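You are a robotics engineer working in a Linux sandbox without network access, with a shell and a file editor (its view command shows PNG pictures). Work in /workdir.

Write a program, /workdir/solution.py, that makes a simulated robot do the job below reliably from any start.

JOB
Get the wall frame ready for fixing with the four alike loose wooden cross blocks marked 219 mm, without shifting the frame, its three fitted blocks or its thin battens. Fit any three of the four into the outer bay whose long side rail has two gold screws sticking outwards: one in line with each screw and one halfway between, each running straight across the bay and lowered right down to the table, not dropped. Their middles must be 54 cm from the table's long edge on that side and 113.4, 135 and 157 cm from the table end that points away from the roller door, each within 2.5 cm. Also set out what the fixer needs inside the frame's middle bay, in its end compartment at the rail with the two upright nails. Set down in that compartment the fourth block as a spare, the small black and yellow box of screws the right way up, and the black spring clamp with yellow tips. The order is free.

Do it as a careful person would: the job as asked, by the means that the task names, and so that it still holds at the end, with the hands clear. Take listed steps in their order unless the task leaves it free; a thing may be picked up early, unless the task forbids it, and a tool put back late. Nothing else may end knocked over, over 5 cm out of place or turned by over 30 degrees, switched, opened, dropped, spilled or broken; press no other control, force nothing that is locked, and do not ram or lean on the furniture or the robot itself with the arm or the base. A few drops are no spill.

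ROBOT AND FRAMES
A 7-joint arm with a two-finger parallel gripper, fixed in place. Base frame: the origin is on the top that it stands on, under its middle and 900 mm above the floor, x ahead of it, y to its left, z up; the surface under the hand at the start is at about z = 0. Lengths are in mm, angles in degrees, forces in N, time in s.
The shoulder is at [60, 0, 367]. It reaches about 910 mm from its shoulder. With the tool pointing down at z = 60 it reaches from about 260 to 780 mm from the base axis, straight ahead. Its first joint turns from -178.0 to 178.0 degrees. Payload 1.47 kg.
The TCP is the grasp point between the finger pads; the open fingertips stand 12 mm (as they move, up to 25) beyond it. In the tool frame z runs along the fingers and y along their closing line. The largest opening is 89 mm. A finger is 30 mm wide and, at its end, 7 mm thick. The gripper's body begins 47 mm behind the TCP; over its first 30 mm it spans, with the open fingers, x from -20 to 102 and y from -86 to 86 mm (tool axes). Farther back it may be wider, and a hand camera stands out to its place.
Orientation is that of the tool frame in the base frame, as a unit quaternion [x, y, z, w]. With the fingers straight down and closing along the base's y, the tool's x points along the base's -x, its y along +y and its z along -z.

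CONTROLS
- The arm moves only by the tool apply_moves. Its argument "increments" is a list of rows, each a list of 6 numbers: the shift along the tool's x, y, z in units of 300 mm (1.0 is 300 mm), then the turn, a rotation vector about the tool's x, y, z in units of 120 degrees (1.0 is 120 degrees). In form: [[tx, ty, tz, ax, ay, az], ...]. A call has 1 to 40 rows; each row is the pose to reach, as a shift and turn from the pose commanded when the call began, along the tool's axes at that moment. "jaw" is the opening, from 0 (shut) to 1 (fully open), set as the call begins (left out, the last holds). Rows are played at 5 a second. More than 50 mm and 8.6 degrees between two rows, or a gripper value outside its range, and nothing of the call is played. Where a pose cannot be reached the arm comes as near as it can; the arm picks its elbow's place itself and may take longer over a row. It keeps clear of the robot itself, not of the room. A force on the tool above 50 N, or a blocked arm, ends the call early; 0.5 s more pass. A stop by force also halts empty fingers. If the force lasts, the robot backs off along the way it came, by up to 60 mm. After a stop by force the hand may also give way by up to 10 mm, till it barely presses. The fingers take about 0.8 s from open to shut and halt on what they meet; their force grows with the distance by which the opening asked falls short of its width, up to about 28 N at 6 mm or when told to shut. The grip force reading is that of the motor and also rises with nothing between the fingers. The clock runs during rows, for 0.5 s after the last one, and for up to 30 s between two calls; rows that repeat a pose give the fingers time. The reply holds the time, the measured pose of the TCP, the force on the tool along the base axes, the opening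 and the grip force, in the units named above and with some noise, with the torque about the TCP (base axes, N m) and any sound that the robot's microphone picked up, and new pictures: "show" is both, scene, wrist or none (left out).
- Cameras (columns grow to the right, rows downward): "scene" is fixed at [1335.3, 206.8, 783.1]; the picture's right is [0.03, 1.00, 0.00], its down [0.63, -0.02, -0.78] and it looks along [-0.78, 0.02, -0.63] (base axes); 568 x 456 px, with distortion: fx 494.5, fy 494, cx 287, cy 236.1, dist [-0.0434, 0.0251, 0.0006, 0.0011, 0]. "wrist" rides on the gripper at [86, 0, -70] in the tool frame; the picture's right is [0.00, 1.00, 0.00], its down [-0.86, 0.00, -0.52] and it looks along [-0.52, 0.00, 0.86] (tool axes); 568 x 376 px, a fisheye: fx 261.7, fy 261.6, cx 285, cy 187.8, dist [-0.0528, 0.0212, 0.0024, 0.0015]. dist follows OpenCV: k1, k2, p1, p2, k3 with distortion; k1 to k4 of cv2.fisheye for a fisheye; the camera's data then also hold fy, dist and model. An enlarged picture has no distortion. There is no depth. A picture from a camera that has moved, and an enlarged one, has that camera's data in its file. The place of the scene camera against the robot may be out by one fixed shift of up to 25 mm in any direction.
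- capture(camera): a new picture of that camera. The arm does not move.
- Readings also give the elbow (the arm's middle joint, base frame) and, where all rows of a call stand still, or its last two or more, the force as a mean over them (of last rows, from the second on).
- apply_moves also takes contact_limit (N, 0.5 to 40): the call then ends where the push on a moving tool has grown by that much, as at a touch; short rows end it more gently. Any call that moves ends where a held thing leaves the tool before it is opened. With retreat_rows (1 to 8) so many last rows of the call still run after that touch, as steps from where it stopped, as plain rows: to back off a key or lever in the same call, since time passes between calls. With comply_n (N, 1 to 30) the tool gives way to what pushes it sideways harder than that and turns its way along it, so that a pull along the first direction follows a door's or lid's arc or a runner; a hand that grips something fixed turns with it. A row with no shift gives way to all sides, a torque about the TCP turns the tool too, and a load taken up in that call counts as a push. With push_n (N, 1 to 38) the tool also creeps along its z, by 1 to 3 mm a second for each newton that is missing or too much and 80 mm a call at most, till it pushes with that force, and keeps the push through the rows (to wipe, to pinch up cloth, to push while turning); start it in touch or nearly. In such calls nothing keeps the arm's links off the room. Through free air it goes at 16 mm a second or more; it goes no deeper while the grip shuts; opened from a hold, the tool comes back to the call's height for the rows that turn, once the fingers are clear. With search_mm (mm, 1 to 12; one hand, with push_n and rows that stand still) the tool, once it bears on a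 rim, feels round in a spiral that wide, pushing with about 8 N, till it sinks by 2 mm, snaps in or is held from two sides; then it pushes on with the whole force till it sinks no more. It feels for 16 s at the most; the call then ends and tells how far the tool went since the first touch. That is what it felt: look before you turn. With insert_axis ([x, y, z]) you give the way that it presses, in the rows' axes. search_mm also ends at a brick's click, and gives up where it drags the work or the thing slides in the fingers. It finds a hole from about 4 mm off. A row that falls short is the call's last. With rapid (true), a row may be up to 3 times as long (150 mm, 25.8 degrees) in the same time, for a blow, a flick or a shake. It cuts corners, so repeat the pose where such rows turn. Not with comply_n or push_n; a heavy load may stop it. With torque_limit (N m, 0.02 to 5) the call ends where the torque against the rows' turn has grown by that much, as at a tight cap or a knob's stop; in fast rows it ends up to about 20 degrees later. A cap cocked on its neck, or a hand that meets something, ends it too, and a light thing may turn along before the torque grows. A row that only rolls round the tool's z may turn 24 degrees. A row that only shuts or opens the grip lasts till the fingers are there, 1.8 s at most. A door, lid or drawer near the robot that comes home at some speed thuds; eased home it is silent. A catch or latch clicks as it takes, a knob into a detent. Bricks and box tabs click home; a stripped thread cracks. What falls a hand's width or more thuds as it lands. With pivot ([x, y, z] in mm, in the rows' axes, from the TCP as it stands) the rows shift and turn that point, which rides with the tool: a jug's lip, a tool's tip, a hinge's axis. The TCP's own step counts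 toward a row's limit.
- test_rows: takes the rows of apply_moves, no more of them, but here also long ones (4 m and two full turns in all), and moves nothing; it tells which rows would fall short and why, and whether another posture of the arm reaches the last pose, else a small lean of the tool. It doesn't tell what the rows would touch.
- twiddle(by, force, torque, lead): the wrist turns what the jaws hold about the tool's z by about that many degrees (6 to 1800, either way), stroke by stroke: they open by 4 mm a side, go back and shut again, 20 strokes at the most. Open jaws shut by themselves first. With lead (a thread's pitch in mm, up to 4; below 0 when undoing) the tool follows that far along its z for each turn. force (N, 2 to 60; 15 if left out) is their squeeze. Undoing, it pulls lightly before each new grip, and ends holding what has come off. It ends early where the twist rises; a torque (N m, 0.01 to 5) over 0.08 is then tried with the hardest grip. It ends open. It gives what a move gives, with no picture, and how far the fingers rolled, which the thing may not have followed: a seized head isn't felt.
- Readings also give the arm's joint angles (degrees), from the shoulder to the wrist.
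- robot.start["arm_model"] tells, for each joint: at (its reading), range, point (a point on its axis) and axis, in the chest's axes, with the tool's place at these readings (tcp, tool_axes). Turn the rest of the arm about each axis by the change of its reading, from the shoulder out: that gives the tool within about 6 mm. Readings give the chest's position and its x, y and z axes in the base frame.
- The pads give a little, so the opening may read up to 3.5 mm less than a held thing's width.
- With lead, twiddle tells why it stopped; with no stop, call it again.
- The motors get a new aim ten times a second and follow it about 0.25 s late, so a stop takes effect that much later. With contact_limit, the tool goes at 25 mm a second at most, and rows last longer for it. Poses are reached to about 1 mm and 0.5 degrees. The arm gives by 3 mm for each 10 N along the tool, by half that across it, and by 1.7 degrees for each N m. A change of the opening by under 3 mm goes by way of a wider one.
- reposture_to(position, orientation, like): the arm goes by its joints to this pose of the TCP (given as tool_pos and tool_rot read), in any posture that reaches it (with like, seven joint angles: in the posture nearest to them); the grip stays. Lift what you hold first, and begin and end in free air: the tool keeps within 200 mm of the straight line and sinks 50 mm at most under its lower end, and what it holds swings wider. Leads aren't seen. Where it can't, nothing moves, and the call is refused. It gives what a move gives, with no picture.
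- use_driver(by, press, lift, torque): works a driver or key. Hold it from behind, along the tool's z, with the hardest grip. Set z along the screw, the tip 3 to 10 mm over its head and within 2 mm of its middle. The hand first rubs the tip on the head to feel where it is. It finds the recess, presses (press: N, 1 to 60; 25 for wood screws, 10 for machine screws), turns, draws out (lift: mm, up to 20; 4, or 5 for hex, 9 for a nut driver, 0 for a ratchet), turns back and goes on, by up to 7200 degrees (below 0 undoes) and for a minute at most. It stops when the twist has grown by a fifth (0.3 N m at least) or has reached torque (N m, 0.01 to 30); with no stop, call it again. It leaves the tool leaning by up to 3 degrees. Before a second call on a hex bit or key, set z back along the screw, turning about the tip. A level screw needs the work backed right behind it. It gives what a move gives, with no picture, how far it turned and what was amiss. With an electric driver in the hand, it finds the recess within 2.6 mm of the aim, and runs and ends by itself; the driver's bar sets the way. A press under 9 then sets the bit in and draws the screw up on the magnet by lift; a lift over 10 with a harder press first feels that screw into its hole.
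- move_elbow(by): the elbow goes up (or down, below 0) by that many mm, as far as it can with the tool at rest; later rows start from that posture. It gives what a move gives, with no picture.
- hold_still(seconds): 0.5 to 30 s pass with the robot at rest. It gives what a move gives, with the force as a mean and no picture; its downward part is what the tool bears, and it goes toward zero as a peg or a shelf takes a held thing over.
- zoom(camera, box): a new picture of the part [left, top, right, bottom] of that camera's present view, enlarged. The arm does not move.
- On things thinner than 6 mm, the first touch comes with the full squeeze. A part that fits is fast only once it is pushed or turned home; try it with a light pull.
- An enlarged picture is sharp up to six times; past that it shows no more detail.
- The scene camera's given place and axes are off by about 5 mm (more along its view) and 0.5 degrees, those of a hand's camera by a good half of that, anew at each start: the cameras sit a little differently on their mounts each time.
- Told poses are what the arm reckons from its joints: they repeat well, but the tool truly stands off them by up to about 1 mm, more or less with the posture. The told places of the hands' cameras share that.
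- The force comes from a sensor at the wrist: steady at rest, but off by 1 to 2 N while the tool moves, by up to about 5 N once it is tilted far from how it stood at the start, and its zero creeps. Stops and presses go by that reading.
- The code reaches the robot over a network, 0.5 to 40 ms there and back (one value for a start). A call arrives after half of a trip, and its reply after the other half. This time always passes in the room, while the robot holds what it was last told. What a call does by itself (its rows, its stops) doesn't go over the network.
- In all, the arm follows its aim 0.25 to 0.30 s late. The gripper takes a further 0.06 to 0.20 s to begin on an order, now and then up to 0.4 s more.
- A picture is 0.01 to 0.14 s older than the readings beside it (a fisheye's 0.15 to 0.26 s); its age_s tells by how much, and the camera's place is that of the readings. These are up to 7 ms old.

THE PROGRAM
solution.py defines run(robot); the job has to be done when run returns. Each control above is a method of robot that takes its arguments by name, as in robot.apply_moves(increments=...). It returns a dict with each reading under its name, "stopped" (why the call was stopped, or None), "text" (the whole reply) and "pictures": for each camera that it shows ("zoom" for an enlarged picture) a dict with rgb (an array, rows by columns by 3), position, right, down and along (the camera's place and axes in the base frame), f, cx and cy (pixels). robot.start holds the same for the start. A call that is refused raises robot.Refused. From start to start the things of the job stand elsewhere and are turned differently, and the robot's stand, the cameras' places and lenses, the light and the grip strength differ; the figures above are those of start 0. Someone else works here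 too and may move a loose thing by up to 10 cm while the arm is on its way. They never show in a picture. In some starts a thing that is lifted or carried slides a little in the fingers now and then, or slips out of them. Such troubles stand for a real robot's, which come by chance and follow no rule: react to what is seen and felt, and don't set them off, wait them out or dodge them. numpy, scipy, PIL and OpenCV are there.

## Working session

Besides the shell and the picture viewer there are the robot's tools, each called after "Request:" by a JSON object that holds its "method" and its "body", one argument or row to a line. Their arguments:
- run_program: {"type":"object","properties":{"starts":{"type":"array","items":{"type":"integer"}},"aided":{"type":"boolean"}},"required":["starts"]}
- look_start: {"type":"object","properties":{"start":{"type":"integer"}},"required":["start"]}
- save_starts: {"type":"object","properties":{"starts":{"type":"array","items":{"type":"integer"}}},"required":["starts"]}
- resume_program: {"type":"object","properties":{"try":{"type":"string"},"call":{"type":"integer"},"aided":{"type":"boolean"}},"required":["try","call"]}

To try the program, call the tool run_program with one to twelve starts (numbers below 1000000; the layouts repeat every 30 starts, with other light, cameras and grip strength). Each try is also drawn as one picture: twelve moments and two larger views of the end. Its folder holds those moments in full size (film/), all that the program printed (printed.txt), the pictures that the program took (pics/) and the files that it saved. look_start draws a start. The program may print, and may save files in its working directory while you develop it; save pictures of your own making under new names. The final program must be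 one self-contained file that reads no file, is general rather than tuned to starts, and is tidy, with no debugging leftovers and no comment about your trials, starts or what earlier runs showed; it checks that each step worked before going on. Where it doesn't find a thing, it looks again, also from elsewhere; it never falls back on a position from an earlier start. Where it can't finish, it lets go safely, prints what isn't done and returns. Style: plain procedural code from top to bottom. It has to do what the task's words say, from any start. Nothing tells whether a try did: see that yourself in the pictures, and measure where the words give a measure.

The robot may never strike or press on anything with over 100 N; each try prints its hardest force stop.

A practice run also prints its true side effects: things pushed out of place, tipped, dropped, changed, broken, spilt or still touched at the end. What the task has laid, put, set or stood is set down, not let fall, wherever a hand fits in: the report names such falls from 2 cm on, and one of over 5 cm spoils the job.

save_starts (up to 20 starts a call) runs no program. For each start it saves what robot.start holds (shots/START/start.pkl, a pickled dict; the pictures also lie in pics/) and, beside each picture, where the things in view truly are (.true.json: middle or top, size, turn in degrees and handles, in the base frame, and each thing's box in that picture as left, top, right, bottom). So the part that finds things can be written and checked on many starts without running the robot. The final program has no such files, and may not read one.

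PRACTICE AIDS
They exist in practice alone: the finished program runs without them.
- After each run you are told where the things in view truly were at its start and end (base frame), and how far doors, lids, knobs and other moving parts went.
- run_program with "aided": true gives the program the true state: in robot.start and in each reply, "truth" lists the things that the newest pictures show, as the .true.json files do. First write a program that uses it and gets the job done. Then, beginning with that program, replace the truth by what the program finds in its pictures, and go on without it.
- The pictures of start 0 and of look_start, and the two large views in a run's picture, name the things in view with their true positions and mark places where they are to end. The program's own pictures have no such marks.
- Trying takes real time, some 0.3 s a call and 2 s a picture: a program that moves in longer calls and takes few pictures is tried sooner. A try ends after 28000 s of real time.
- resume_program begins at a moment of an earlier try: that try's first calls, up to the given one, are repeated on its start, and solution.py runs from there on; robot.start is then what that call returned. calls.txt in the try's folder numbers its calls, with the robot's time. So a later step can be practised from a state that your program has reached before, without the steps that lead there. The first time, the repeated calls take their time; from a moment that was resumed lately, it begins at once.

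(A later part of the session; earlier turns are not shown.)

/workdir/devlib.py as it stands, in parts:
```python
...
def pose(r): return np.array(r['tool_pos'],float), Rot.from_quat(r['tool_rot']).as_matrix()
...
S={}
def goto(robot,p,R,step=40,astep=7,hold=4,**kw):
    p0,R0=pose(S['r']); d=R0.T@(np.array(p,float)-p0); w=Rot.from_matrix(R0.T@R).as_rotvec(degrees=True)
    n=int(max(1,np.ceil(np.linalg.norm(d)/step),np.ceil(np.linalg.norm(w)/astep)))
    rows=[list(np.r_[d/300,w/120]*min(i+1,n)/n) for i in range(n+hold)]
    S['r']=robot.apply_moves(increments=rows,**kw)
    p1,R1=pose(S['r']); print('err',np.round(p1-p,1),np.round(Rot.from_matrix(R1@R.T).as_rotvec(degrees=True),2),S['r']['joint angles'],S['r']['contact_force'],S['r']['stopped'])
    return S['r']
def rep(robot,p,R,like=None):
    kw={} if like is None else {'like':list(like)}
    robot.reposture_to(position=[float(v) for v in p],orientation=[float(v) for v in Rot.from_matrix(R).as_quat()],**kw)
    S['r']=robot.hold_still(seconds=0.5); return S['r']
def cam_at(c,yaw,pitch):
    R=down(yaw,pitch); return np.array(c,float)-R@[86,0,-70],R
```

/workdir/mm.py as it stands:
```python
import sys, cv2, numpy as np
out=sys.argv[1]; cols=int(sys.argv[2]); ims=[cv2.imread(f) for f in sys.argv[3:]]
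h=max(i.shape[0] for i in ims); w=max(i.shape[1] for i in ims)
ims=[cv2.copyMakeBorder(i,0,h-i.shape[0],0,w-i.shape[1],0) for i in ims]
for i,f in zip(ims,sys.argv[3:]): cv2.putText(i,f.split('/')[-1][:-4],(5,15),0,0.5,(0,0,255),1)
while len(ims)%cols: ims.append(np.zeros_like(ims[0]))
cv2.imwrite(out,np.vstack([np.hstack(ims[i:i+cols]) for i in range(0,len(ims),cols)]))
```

```bash
cd /workdir; P=runs/005_start0/pics; ls $P | grep png | tr '\n' ' '; python3 mm.py v/a.png 3 $(ls $P/*zoom.png | head -4) $(ls $P/*zoom.png | tail -2)
```

```text
000_scene.png 000_wrist.png 003_wrist.png 005_wrist.png 006_wrist.png 008_wrist.png 009_wrist.png 011_wrist.png 012_wrist.png 014_wrist.png 015_wrist.png 017_zoom.png 018_wrist.png 019_zoom.png 020_wrist.png 022_zoom.png 023_wrist.png 025_zoom.png 028_zoom.png 031_zoom.png 033_zoom.png 
```

View /workdir/v/a.png

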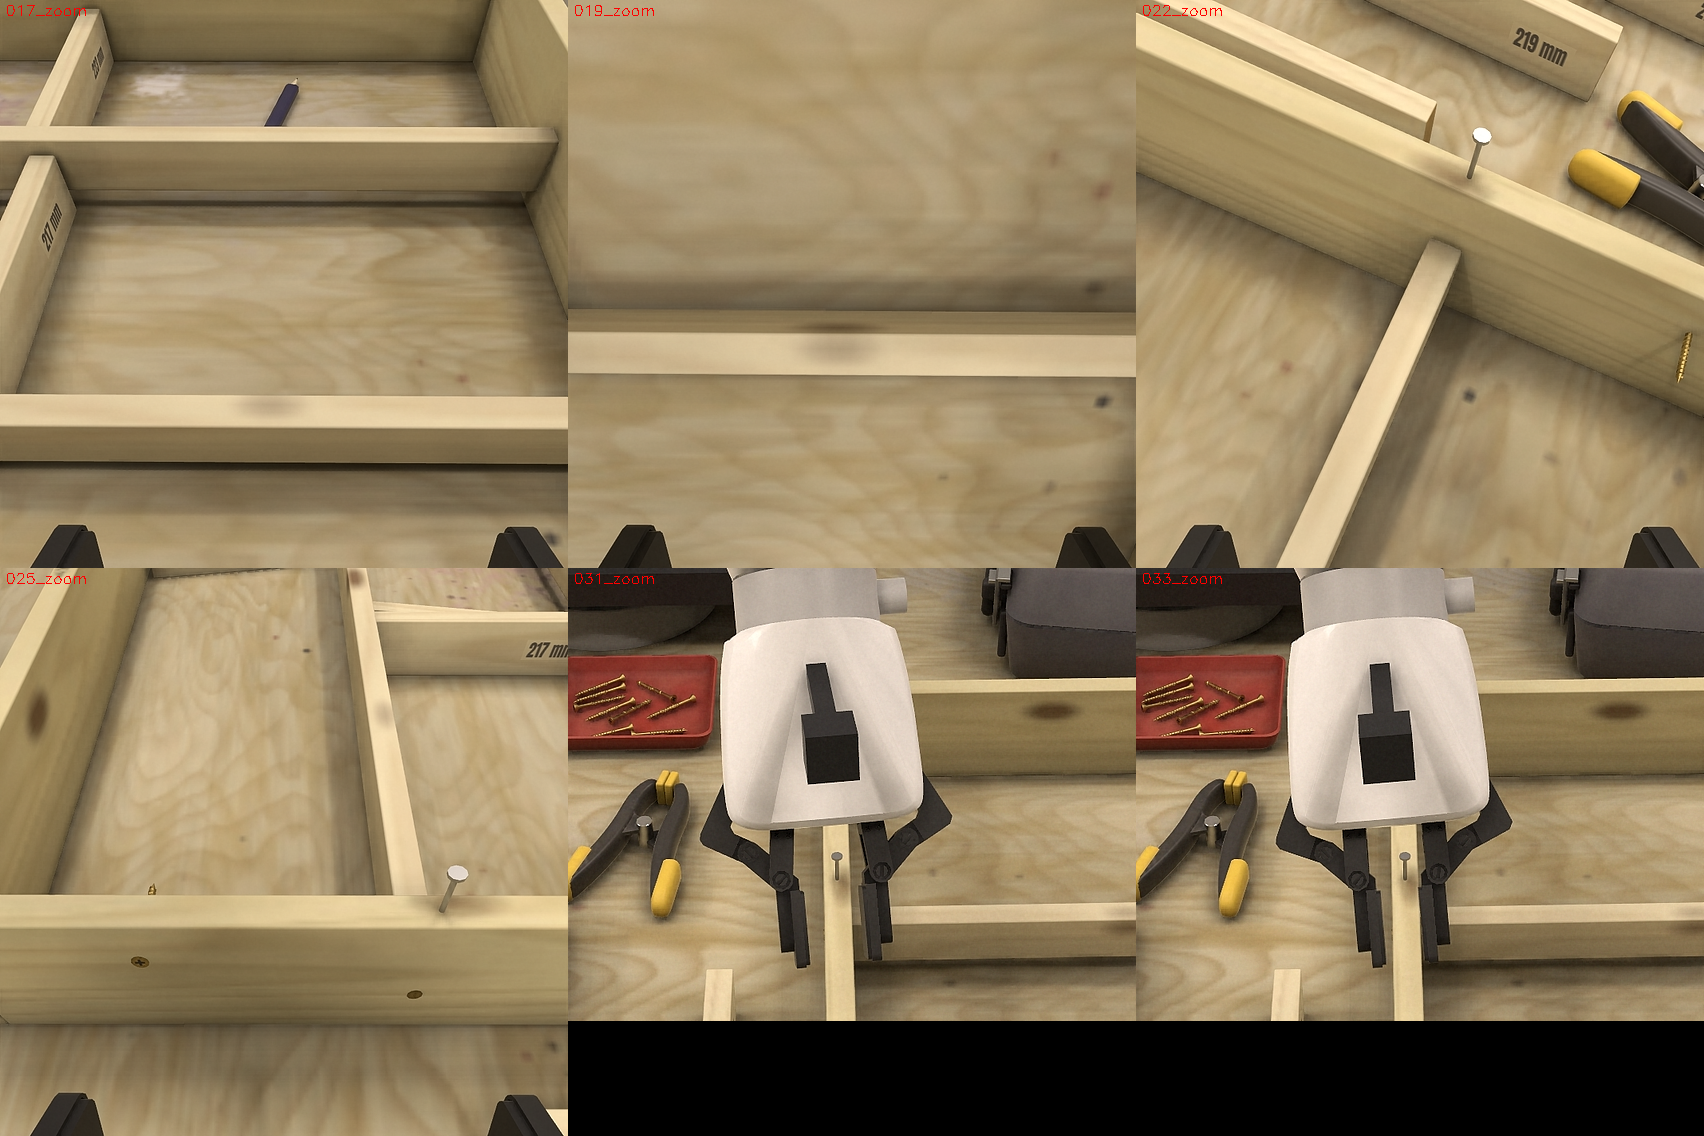

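```bash
cd /workdir; cat > vis0.py <<'E'
import numpy as np, cv2, pickle, time
from scipy.spatial.transform import Rotation as Rot
from scipy.optimize import least_squares
def mk(p,fix=np.zeros(6)):
    R=np.array([p['right'],p['down'],p['along']],float).T; U,_,V=np.linalg.svd(R); R=U@V
    c=dict(p); c['pos']=np.array(p['position'])+R@fix[:3]; c['rot']=R@Rot.from_rotvec(fix[3:],degrees=True).as_matrix(); return c
def project(c,P):
    q=(np.asarray(P,float)-c['pos'])@c['rot']; x,y,z=q[...,0],q[...,1],q[...,2]
    if c.get('model')=='fisheye':
        r=np.hypot(x,y)+1e-9; t=np.arctan2(r,z); k=c['dist']; t2=t*t
        s=t*(1+t2*(k[0]+t2*(k[1]+t2*(k[2]+t2*k[3]))))/r
    else: s=1/np.maximum(z,1e-6)
    return np.stack([c['cx']+c['f']*x*s,c['cy']+c.get('fy',c['f'])*y*s],-1)
def rays(c,uv):
    uv=np.asarray(uv,float); x=(uv[...,0]-c['cx'])/c['f']; y=(uv[...,1]-c['cy'])/c.get('fy',c['f'])
    if c.get('model')=='fisheye':
        d=np.hypot(x,y)+1e-9; t=d.copy(); k=c['dist']
        for _ in range(8): t2=t*t; t=d/(1+t2*(k[0]+t2*(k[1]+t2*(k[2]+t2*k[3]))))
        v=np.stack([x/d*np.sin(t),y/d*np.sin(t),np.cos(t)],-1)
    else: v=np.stack([x,y,np.ones_like(x)],-1)
    return v@c['rot'].T
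def onplane(c,uv,z=0):
    v=rays(c,uv); return c['pos']+v*((z-c['pos'][2])/v[...,2])[...,None]
def valid(c):
    h,w=c['rgb'].shape[:2]; m=np.ones((h,w),np.uint8)
    if c.get('model')=='fisheye':
        v,u=np.mgrid[:h,:w]; m[np.hypot(u-c['cx'],v-c['cy'])>272]=0
        cv2.fillPoly(m,[np.array([[160,213],[212,213],[212,330],[356,330],[368,213],[420,213],[470,290],[568,376],[0,376],[100,290]])],0)
    return m
def flat(c,z,box,res,img=None):
    x=np.arange(box[0],box[1],res); y=np.arange(box[2],box[3],res)
    P=np.stack([*np.meshgrid(x,y,indexing='ij'),np.full((len(x),len(y)),z)],-1); uv=project(c,P).astype(np.float32)
    return cv2.remap(c['rgb'] if img is None else img,uv[...,0],uv[...,1],cv2.INTER_LINEAR), cv2.remap(valid(c),uv[...,0],uv[...,1],cv2.INTER_NEAREST)>0
def calibrate(pics,box=(250,950,-450,800),res=1.5,verbose=False):
    fix=np.zeros(6)
    for reach in (8,3):
        cams=[mk(p,fix) for p in pics]; F=[]
        for c in cams:
            g,m=flat(c,0,box,res,c['rgb'].astype(np.float32)@np.float32([.2,.4,.4]))
            g=np.log(g+8); F.append((cv2.GaussianBlur(g,(0,0),0.8)-cv2.GaussianBlur(g,(0,0),4),cv2.erode(m.astype(np.uint8),np.ones((49,49)),borderValue=0)>0))
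        M=[]; h=14
        for i in range(len(cams)):
            for j in range(i):
                A=[];B=[]
                for a in range(30,F[i][0].shape[0]-30,22):
                    for b in range(30,F[i][0].shape[1]-30,22):
                        if not(F[i][1][a,b] and F[j][1][a,b]): continue
                        s=cv2.matchTemplate(F[j][0][a-h-reach:a+h+reach+1,b-h-reach:b+h+reach+1],F[i][0][a-h:a+h+1,b-h:b+h+1],cv2.TM_CCOEFF_NORMED)
                        u,v=np.unravel_index(s.argmax(),s.shape)
                        if s[u,v]<0.75 or min(u,v)==0 or max(u,v)==2*reach: continue
                        n=s[u-1:u+2,v-1:v+2]; g=np.array([n[2,1]-n[0,1],n[1,2]-n[1,0]])/2
                        xy=(n[2,2]+n[0,0]-n[0,2]-n[2,0])/4
                        H=-np.array([[n[2,1]+n[0,1]-2*n[1,1],xy],[xy,n[1,2]+n[1,0]-2*n[1,1]]])
                        if np.linalg.eigvalsh(H)[0]<0.02: continue
                        d=np.linalg.solve(H,g)+[u-reach,v-reach]
                        A.append([box[0]+a*res,box[2]+b*res,0]);B.append([box[0]+(a+d[0])*res,box[2]+(b+d[1])*res,0])
                if A: M.append((i,j,project(cams[i],A),project(cams[j],B)))
        def resid(f):
            cs=[mk(p,f) for p in pics]
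            return np.concatenate([(onplane(cs[i],a)-onplane(cs[j],b))[:,:2].ravel() for i,j,a,b in M])
        fix=least_squares(resid,fix,loss='cauchy',f_scale=1.5 if reach>4 else 0.6,x_scale=[1,1,1,.1,.1,.1]).x
        if verbose:
            r=resid(fix); print(np.round(fix,2),len(r)//2,np.median(abs(r)).round(2),np.median(abs(resid(np.zeros(6)))).round(2))
    return fix
if __name__=='__main__':
    log=pickle.load(open('runs/005_start0/log.pkl','rb'))
    pics=[l[3]['wrist'] for l in log if l[0]=='cal']
    t=time.time(); fix=calibrate(pics,verbose=True); print(time.time()-t)
    calibrate(pics[:4],verbose=True); calibrate(pics[4:],verbose=True); calibrate(pics[:3],verbose=True)
    Z=[mk(l[3]['zoom'],fix) for l in log if l[0]=='sidez']
    def zx(c,uv,x):
        v=rays(c,uv); return (c['pos']+v*(x-c['pos'][0])/v[0]).round(1)
    def zy(c,uv,y):
        v=rays(c,uv); return (c['pos']+v*(y-c['pos'][1])/v[1]).round(1)
    print('stud1',zx(Z[0],[100,395],555.5),zx(Z[0],[100,427],536.5),zx(Z[0],[100,462],536.5),zx(Z[1],[100,335],555.5),zx(Z[1],[100,373],536.5))
    print('stud2',zx(Z[0],[200,127],793.5),zx(Z[0],[200,141],774.5),zx(Z[0],[200,190],774.5))
    print('end rail',zy(Z[3],[250,895-568],229.5),zy(Z[3],[250,928-568],210.5),zy(Z[3],[250,1024-568],210.5),'nail',zy(Z[3],[457,874-568],220))
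    for z in (63,83):
        cs=[mk(p,fix) for p in pics]
        ims=[flat(c,z,(250,850,100,900),1) for c in (cs[4],cs[5],cs[6])]
        o=sum(i*m[...,None].astype(float) for i,m in ims)/np.maximum(sum(m*1. for i,m in ims),1)[...,None]
        cv2.imwrite(f'v/o{z}.png',o[...,::-1])
E
python3 vis0.py; python3 mm.py v/a.png 2 v/o63.png v/o83.png
```

```text
[-1.93  3.49  2.18 -0.23 -0.07 -0.28] 1403 0.17 1.61
[-1.95  3.45  2.12 -0.23 -0.07 -0.28] 1454 0.17 1.63
3.2599101066589355
[-1.67  3.38  2.75 -0.25 -0.09 -0.29] 432 0.15 2.77
[-1.65  3.44  2.53 -0.24 -0.1  -0.28] 439 0.13 2.72
[-1.81  3.31  1.97 -0.24 -0.09 -0.27] 279 0.14 1.35
[-1.97  3.3   1.94 -0.25 -0.08 -0.28] 279 0.13 1.32
[-2.03  3.6   3.1  -0.23 -0.06 -0.31] 161 0.14 5.0
[-2.01  3.61  2.74 -0.22 -0.06 -0.27] 167 0.11 5.07
stud1 [555.5 513.5  51.6] [536.5 509.7  52.4] [536.5 522.1  15.6] [555.5 498.4  60.4] [536.5 504.2  54.2]
stud2 [793.5 485.1  51.9] [774.5 483.3  52.5] [774.5 488.9  16. ]
end rail [463.5 229.5  86.6] [464.2 210.5  87. ] [458.7 210.5  -0.8] nail [547.4 220.  108.7][ WARN:0@6.161] global loadsave.cpp:1063 imwrite_ Unsupported depth image for selected encoder is fallbacked to CV_8U.
```

View /workdir/v/a.png

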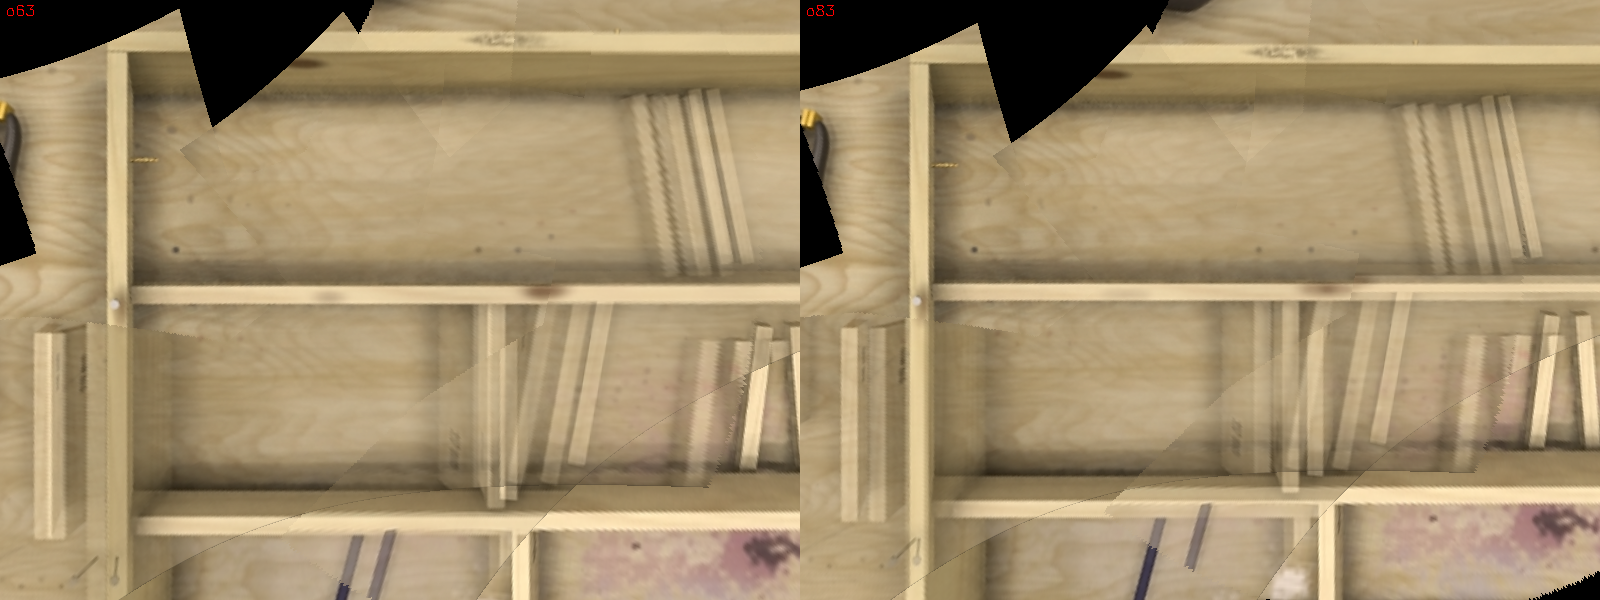

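```bash
cd /workdir; python3 - <<'E'
import pickle, numpy as np, cv2
ims=[]
for s in range(6,30):
    d=pickle.load(open(f'shots/{s}/start.pkl','rb'))
    im=cv2.resize(d['pictures']['wrist']['rgb'][:300,:,::-1],None,fx=0.75,fy=0.75,interpolation=cv2.INTER_AREA)
    cv2.putText(im,str(s),(5,20),0,0.7,(0,0,255),2); ims.append(im)
cv2.imwrite('v/a.png',np.vstack([np.hstack(ims[i:i+4]) for i in range(0,24,4)]))
E
grep -h "box of" tab.txt | awk '{print $NF}' | sort | uniq -c
```

```text
     30 0
```

View /workdir/v/a.png

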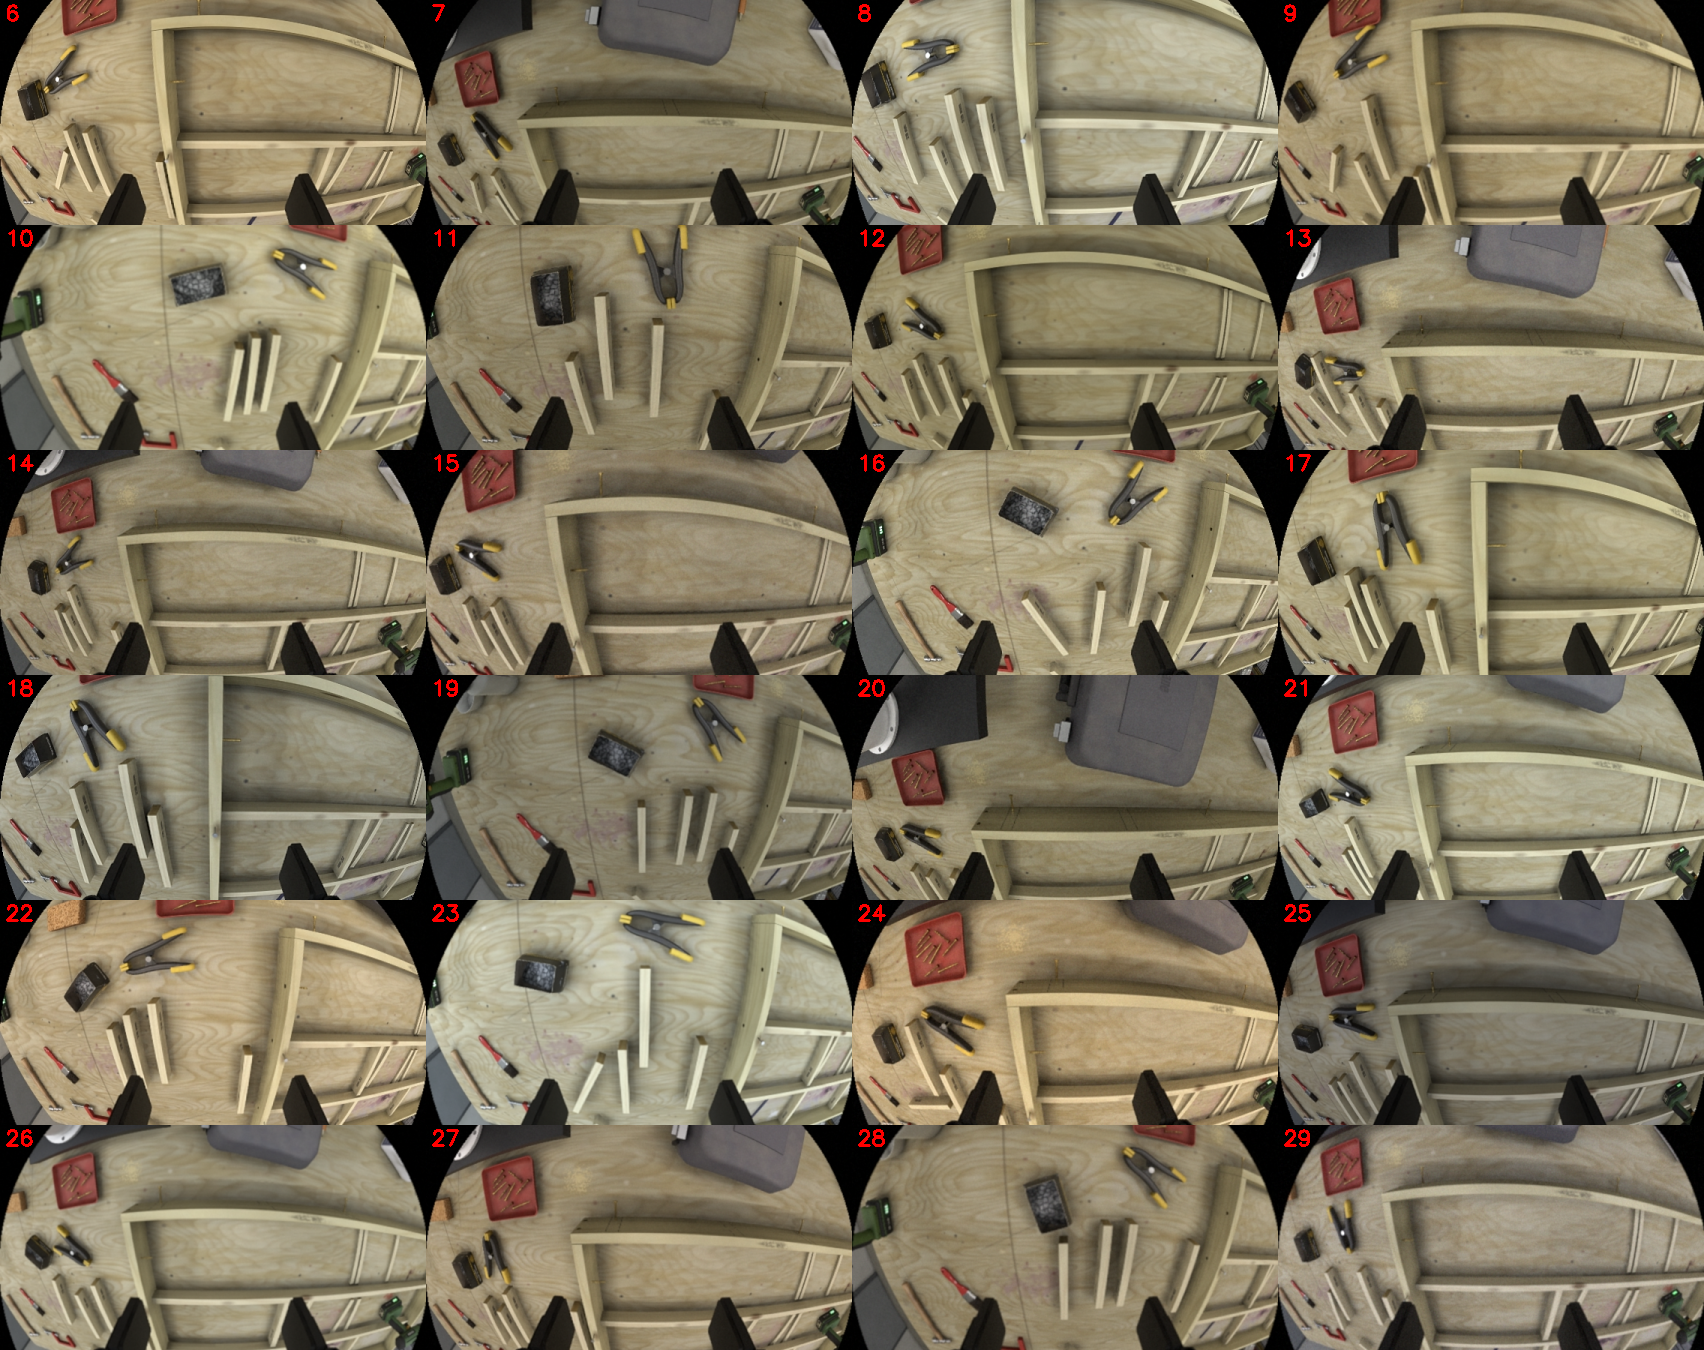

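```bash
cd /workdir; cat >> devlib.py <<'E'
def fk(m,q):
    R=np.eye(3); t=np.zeros(3); P=[];A=[]
    for p,a,d in zip(m['point'],m['axis'],np.radians(np.array(q)-m['at'])):
        p=R@p+t; a=R@a; P.append(p);A.append(a)
        Q=Rot.from_rotvec(a/np.linalg.norm(a)*d).as_matrix(); R=Q@R; t=Q@(t-p)+p
    tcp=R@m['tcp']+t; A=np.array(A)
    return tcp+[0,0,367],R@np.array(m['tool_axes']).T,np.vstack([np.cross(A,tcp-np.array(P)).T/300,A.T])
def ik(m,p,R):
    az=np.degrees(np.arctan2(p[1],p[0]-60)); yaw=np.degrees(np.arctan2(R[1,0],R[0,0]))
    q=np.array([az,20,0,110,0,50,(az-yaw+180)%360-180.]); free=[0,1,3,4,5,6]
    for _ in range(60):
        p1,R1,J=fk(m,q); e=np.r_[(p-p1)/300,Rot.from_matrix(R@R1.T).as_rotvec()]
        if np.linalg.norm(e)<2e-3: return q
        J=J[:,free]; d=np.degrees(np.linalg.solve(J.T@J+1e-3*np.eye(6),J.T@e)); q[free]+=d*min(1,15/abs(d).max())
    return None
def travel(robot,p,R):
    q=ik(robot.start['arm_model'],np.array(p,float),R); t=S['r']['time_s']
    r=rep(robot,p,R,q); p1,R1=pose(r)
    print('travel',round(r['time_s']-t,1),np.round(q),r['joint angles'],np.round(p1-p,1),np.round(Rot.from_matrix(R1@R.T).as_rotvec(degrees=True),2),r['contact_force'])
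    return r
E
cat > ex3.py <<'E'
def run(robot):
    S['r']=robot.start; log=[]
    def keep(tag,r): log.append((tag,S['r']['tool_pos'],S['r']['tool_rot'],r['pictures']))
    sc=robot.start['pictures']['scene']
    Rm=Rot.from_matrix(np.array([-sc['along'],-sc['right'],sc['down']]).T).as_matrix()
    p=sc['position']+sc['along']*650+sc['down']*60
    travel(robot,p,Rm)
    for jaw in (1,0.33):
        goto(robot,p,Rm,jaw=jaw,hold=8); keep('hand',robot.zoom(camera='scene',box=[207,156,367,316]))
    travel(robot,p,Rm@Rot.from_euler('z',90,degrees=True).as_matrix()); keep('hand',robot.zoom(camera='scene',box=[207,156,367,316]))
    goto(robot,*pose(S['r']),jaw=1,hold=8)
    for c,yaw,pitch in (([560,400,260],0,31),([380,400,260],0,15),([470,400,260],0,15),([330,500,260],60,31),([250,330,260],60,31),([700,330,300],0,31)):
        travel(robot,*cam_at(c,yaw,pitch)); keep('w',robot.capture(camera='wrist'))
    pickle.dump(log,open('log.pkl','wb'))
E
cat devlib.py ex3.py > solution.py
```

```text
(no output)
```

Request:
{"method": "run_program", "body": {
  "starts": [0]
}}

```text
start 0: the program ran to its end; ended at 34 s after 28 calls; force stops 0; side effects: none; picture: runs/006_start0/film.png
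truly, at the start (base frame, mm): 219 mm wooden cross block middle [697.0, 136.0, 22.0], turned 0.0 degrees; far pencil-marked block position top [426.0, 720.0, 0.0], turned 0.0 degrees; 219 mm wooden cross block middle [605.0, -2.0, 22.0], turned 0.0 degrees; middle pencil-marked block position top [426.0, 500.0, 0.0], turned 0.0 degrees; 219 mm wooden cross block middle [478.0, -124.0, 22.0], turned 0.0 degrees; near pencil-marked block position top [426.0, 280.0, 0.0], turned 0.0 degrees; 219 mm wooden cross block middle [620.0, -188.0, 22.0], turned -17.0 degrees; middle frame bay top [665.0, 410.0, 0.0], turned 0.0 degrees; box of short wood screws middle [420.0, -210.0, 26.0], turned 0.0 degrees; spring clamp middle [401.0, 43.0, 12.0], turned 165.0 degrees; wood screw middle [254.0, 18.0, 7.0], turned -70.0 degrees; wood screw middle [254.0, 67.0, 7.0], turned 101.0 degrees; wood screw middle [218.0, 18.0, 7.0], turned -56.0 degrees; wood screw middle [218.0, 39.0, 7.0], turned 135.0 degrees; wood screw middle [204.0, 9.0, 7.0], turned 114.0 degrees; screw tray middle [215.0, 40.0, 11.0], turned 0.0 degrees
truly, at the end (base frame, mm): 219 mm wooden cross block middle [697.0, 136.0, 22.0], turned 0.0 degrees; far pencil-marked block position top [426.0, 720.0, 0.0], turned 0.0 degrees; 219 mm wooden cross block middle [605.0, -2.0, 22.0], turned 0.0 degrees; middle pencil-marked block position top [426.0, 500.0, 0.0], turned 0.0 degrees; 219 mm wooden cross block middle [478.0, -124.0, 22.0], turned 0.0 degrees; near pencil-marked block position top [426.0, 280.0, 0.0], turned 0.0 degrees; 219 mm wooden cross block middle [620.0, -188.0, 22.0], turned -17.0 degrees; middle frame bay top [665.0, 410.0, 0.0], turned 0.0 degrees; box of short wood screws middle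 [420.0, -210.0, 26.0], turned 0.0 degrees; spring clamp middle [401.0, 43.0, 12.0], turned 165.0 degrees; left proud nail middle [546.0, 220.0, 105.0], slid to 0.0 (shut 0.0, open 22.0); right proud nail middle [784.0, 220.0, 105.0], slid to 0.0 (shut 0.0, open 22.0); carpenter's pencil middle [895.0, 435.0, 4.0], turned -15.0 degrees; 217 mm wooden cross block middle [665.0, 602.0, 22.0], turned 0.0 degrees; thin wooden batten middle [665.0, 691.0, 6.0], turned -10.0 degrees; 223 mm wooden cross block middle [906.0, 615.0, 22.0], turned 0.0 degrees
truly, parts that move: right proud nail slides from 0 (shut) to 22 (open) mm: 0 at the start, 0 to 0 on the way, 0 at the end; left proud nail slides from 0 (shut) to 22 (open) mm: 0 at the start, 0 to 0 on the way, 0 at the end; near started screw slides from 0 (shut) to 47 (open) mm: 4 at the start, 4 to 4 on the way, 4 at the end; right case latch turns from 0 (shut) to 80 (open) degrees: 0 at the start, 0 to 0 on the way, 0 at the end; tool case lid turns from 0 (shut) to 115 (open) degrees: -0 at the start, -0 to -0 on the way, -0 at the end; tool case handle turns from 0 (shut) to 95 (open) degrees: -0 at the start, -0 to -0 on the way, -0 at the end; far started screw slides from 0 (shut) to 47 (open) mm: 4 at the start, 4 to 4 on the way, 4 at the end
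travel 4.3 [ 18.  58.   0.  44. -18.  42.  29.] [17.1, 57.7, 1.0, 45.0, -18.9, 41.4, 29.1] [-0.4 -0.  -0.2] [ 0.17 -0.19  0.1 ] [-0.1, -0.3, 0.1]
err [ 0.6 -0.   0.3] [-0.23  0.28  0.2 ] [17.2, 59.0, 1.0, 42.2, -18.7, 43.5, 28.4] [-0.2, -0.1, 0.2] None
err [-0.   0.1 -0.4] [ 0.17 -0.19 -0.27] [17.3, 57.9, 0.7, 44.6, -18.9, 41.7, 29.6] [-0.1, -0.3, 0.3] None
travel 3.5 [ 18.  58.   0.  44. -18.  42. 119.] [19.2, 58.0, -3.8, 44.5, -14.1, 41.6, 117.5] [-0.3  0.1  0.1] [-0.08 -0.11 -0.13] [-0.2, -0.1, 0.2]
err [0. 0. 0.] [0. 0. 0.] [19.2, 58.0, -3.8, 44.5, -14.1, 41.6, 117.5] [-0.2, 0.0, 0.3] None
travel 3.1 [ 44.  31.   0. 111. -56.  25.  93.] [45.1, 31.1, -1.5, 110.9, -55.3, 24.7, 92.3] [0.2 0.5 0.4] [-0.03  0.04  0.11] [-0.1, -0.2, 0.2]
travel 3.1 [ 61.  12.   0. 133. -27.  30.  83.] [59.1, 12.2, 1.5, 132.8, -27.3, 30.4, 83.7] [0.6 0.1 0.2] [-0.11 -0.06 -0.01] [-0.2, -0.1, 0.1]
travel 2.8 [ 52.  19.   0. 123. -24.  30.  72.] [52.0, 19.3, -0.1, 123.0, -23.8, 30.5, 71.7] [-0.3  0.2  0.2] [-0.11 -0.06 -0.01] [-0.2, -0.6, 0.3]
travel 3.4 [ 64.  20.   0. 140.  12. -11.  -8.] [63.8, 20.0, -0.6, 140.3, 6.2, -11.3, -3.1] [-0.5 -0.1  0.3] [0.25 0.31 0.16] [-0.4, -0.1, 0.0]
travel 2.7 [ 60.  -2.   0. 177.   0. -26.  -0.] [60.4, -2.3, 0.1, 176.8, 0.8, -25.4, -0.4] [-0.4  0.   0.2] [-0.08 -0.01  0.04] [-0.3, -0.1, 0.3]
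travel 3.3 [ 30.  37.   0.  97. -40.  24.  64.] [29.7, 36.5, 0.6, 97.4, -40.3, 23.8, 64.1] [-0.4  0.1  0.4] [0.3  0.04 0.2 ] [-0.1, -0.4, 0.3]
```

```bash
cd /workdir; cat > an3.py <<'E'
from vis0 import *
log=pickle.load(open('runs/006_start0/log.pkl','rb'))
out=[]
for k,l in enumerate([l for l in log if l[0]=='hand']):
    c=mk(l[3]['zoom']); p=np.array(l[1]); R=Rot.from_quat(l[2]).as_matrix()
    a=np.arange(-110,110,0.4); b=np.arange(-190,40,0.4); A,B=np.meshgrid(a,b)
    P=p+A[...,None]*R[:,1 if k<2 else 0]+B[...,None]*R[:,2]
    uv=project(c,P).astype(np.float32); im=cv2.remap(c['rgb'],uv[...,0],uv[...,1],cv2.INTER_CUBIC)[...,::-1].copy()
    im=(255*(im/255.)**0.6).astype(np.uint8)
    for g in range(-100,101,20): cv2.line(im,(int((g+110)/.4),0),(int((g+110)/.4),600),(255,100,0) if g else (0,0,255),1); cv2.putText(im,str(g),(int((g+110)/.4),12),0,.35,(0,0,255))
    for g in range(-180,41,20): cv2.line(im,(0,int((g+190)/.4)),(600,int((g+190)/.4)),(255,100,0) if g else (0,0,255),1); cv2.putText(im,str(g),(0,int((g+190)/.4)),0,.35,(0,0,255))
    out.append(im)
cv2.imwrite('v/a.png',np.hstack(out))
fix=np.array([-1.95,3.45,2.12,-0.23,-0.07,-0.28])
W=[mk(l[3]['wrist'],fix) for l in log if l[0]=='w']
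def edge(c,x,z,sgn,y0=330,y1=560,reach=6):
    xs=np.arange(x-reach,x+reach,.1); ys=np.arange(y0,y1,2.)
    P=np.stack([*np.meshgrid(xs,ys,indexing='ij'),np.full((len(xs),len(ys)),z)],-1); uv=project(c,P).astype(np.float32)
    g=cv2.remap(c['rgb'].astype(np.float32).mean(2),uv[...,0],uv[...,1],cv2.INTER_CUBIC); m=cv2.remap(valid(c),uv[...,0],uv[...,1],cv2.INTER_NEAREST).min(0)>0
    if m.sum()<5: return None
    d=np.gradient(cv2.GaussianBlur(g[:,m].mean(1)[None],(0,0),3)[0])*sgn; return xs[d.argmax()]
for name,x,z,s in (('rail out',296.5,88,1),('rail in',315.5,88,-1),('stud near',536.5,53,1),('stud far',555.5,53,-1),('stud2 near',774.5,53,1),('stud2 far',793.5,53,-1)):
    A=[];b=[];o=[]
    for c in W:
        e=edge(c,x,z,s)
        if e is None: continue
        sl=(e-c['pos'][0])/(z-c['pos'][2]); A.append([1,-sl]); b.append(e); o.append((round(sl,2),round(e,1)))
    print(name,(np.linalg.lstsq(A,b,rcond=None)[0]+[0,z]).round(1),[(float(a),float(b)) for a,b in o])
E
python3 an3.py
```

```text
rail out [297.5  88.9] [(0.47, 296.7), (0.99, 296.8), (0.17, 297.5), (-0.3, 297.9)]
rail in [315.8  88.8] [(0.36, 315.3), (0.88, 315.2), (0.06, 315.9), (-0.41, 316.1)]
stud near [536.2  53.7] [(0.1, 536.3), (-0.34, 536.3), (-1.02, 536.9), (-1.41, 537.3)]
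stud far [554.9  53.6] [(0.01, 554.9), (-0.43, 554.6), (-1.11, 555.5), (-1.51, 556.1), (0.58, 554.8)]
stud2 near [704.3 275.7] [(-0.32, 774.7)]
stud2 far [688.  321.8] [(-0.39, 793.0)]
```

View /workdir/v/a.png

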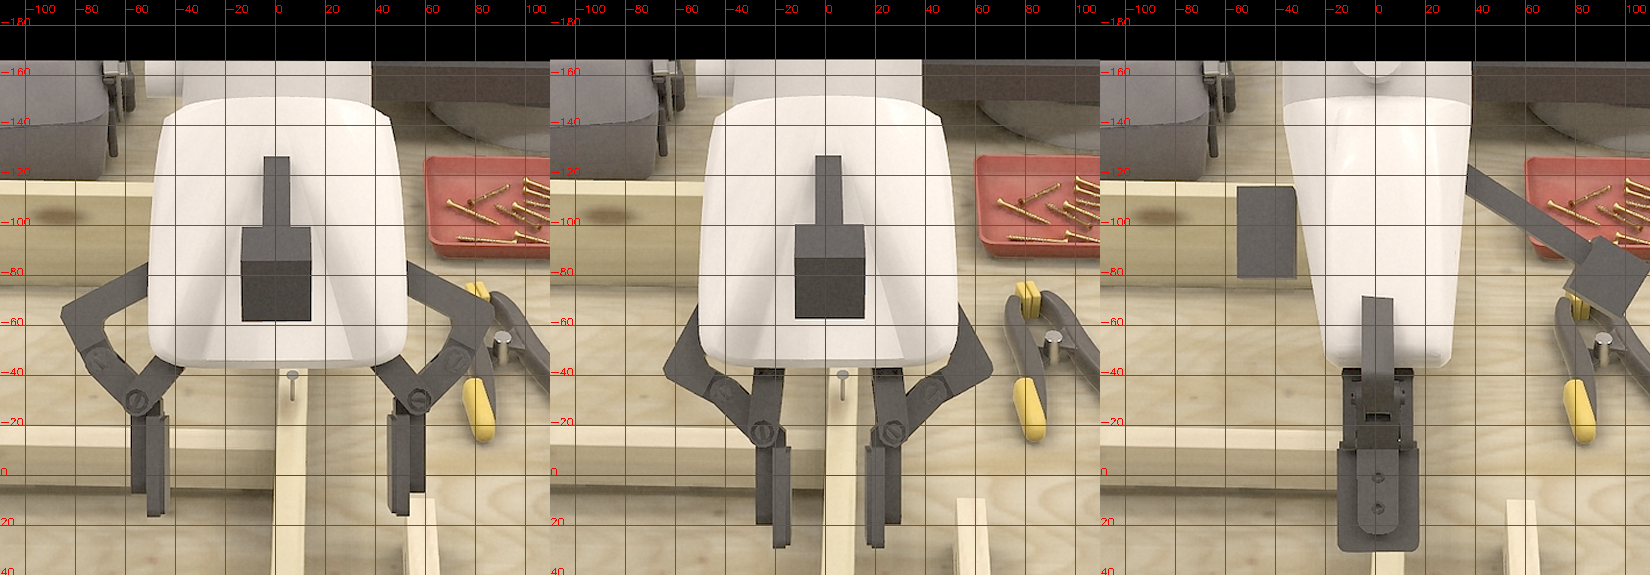

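```bash
cd /workdir; cat > ex4.py <<'E'
def run(robot):
    S['r']=robot.start; log=[]
    def keep(tag,r): log.append((tag,S['r']['tool_pos'],S['r']['tool_rot'],r['pictures'],r.get('truth')))
    for c,yaw,pitch in (([600,-200,400],-25,25),([500,-100,380],40,10),([620,50,400],-30,25),([480,220,400],70,15),([560,430,400],20,25),([290,450,380],0,15)):
        q=ik(robot.start['arm_model'],*cam_at(c,yaw,pitch)); rep(robot,*cam_at(c,yaw,pitch),q); keep('w',robot.capture(camera='wrist'))
    for u in (130,285,440):
        keep('z',robot.zoom(camera='wrist',box=[u-85,70,u+85,170]))
    pickle.dump(log,open('log.pkl','wb'))
E
cat devlib.py ex4.py > solution.py
```

```text
(no output)
```

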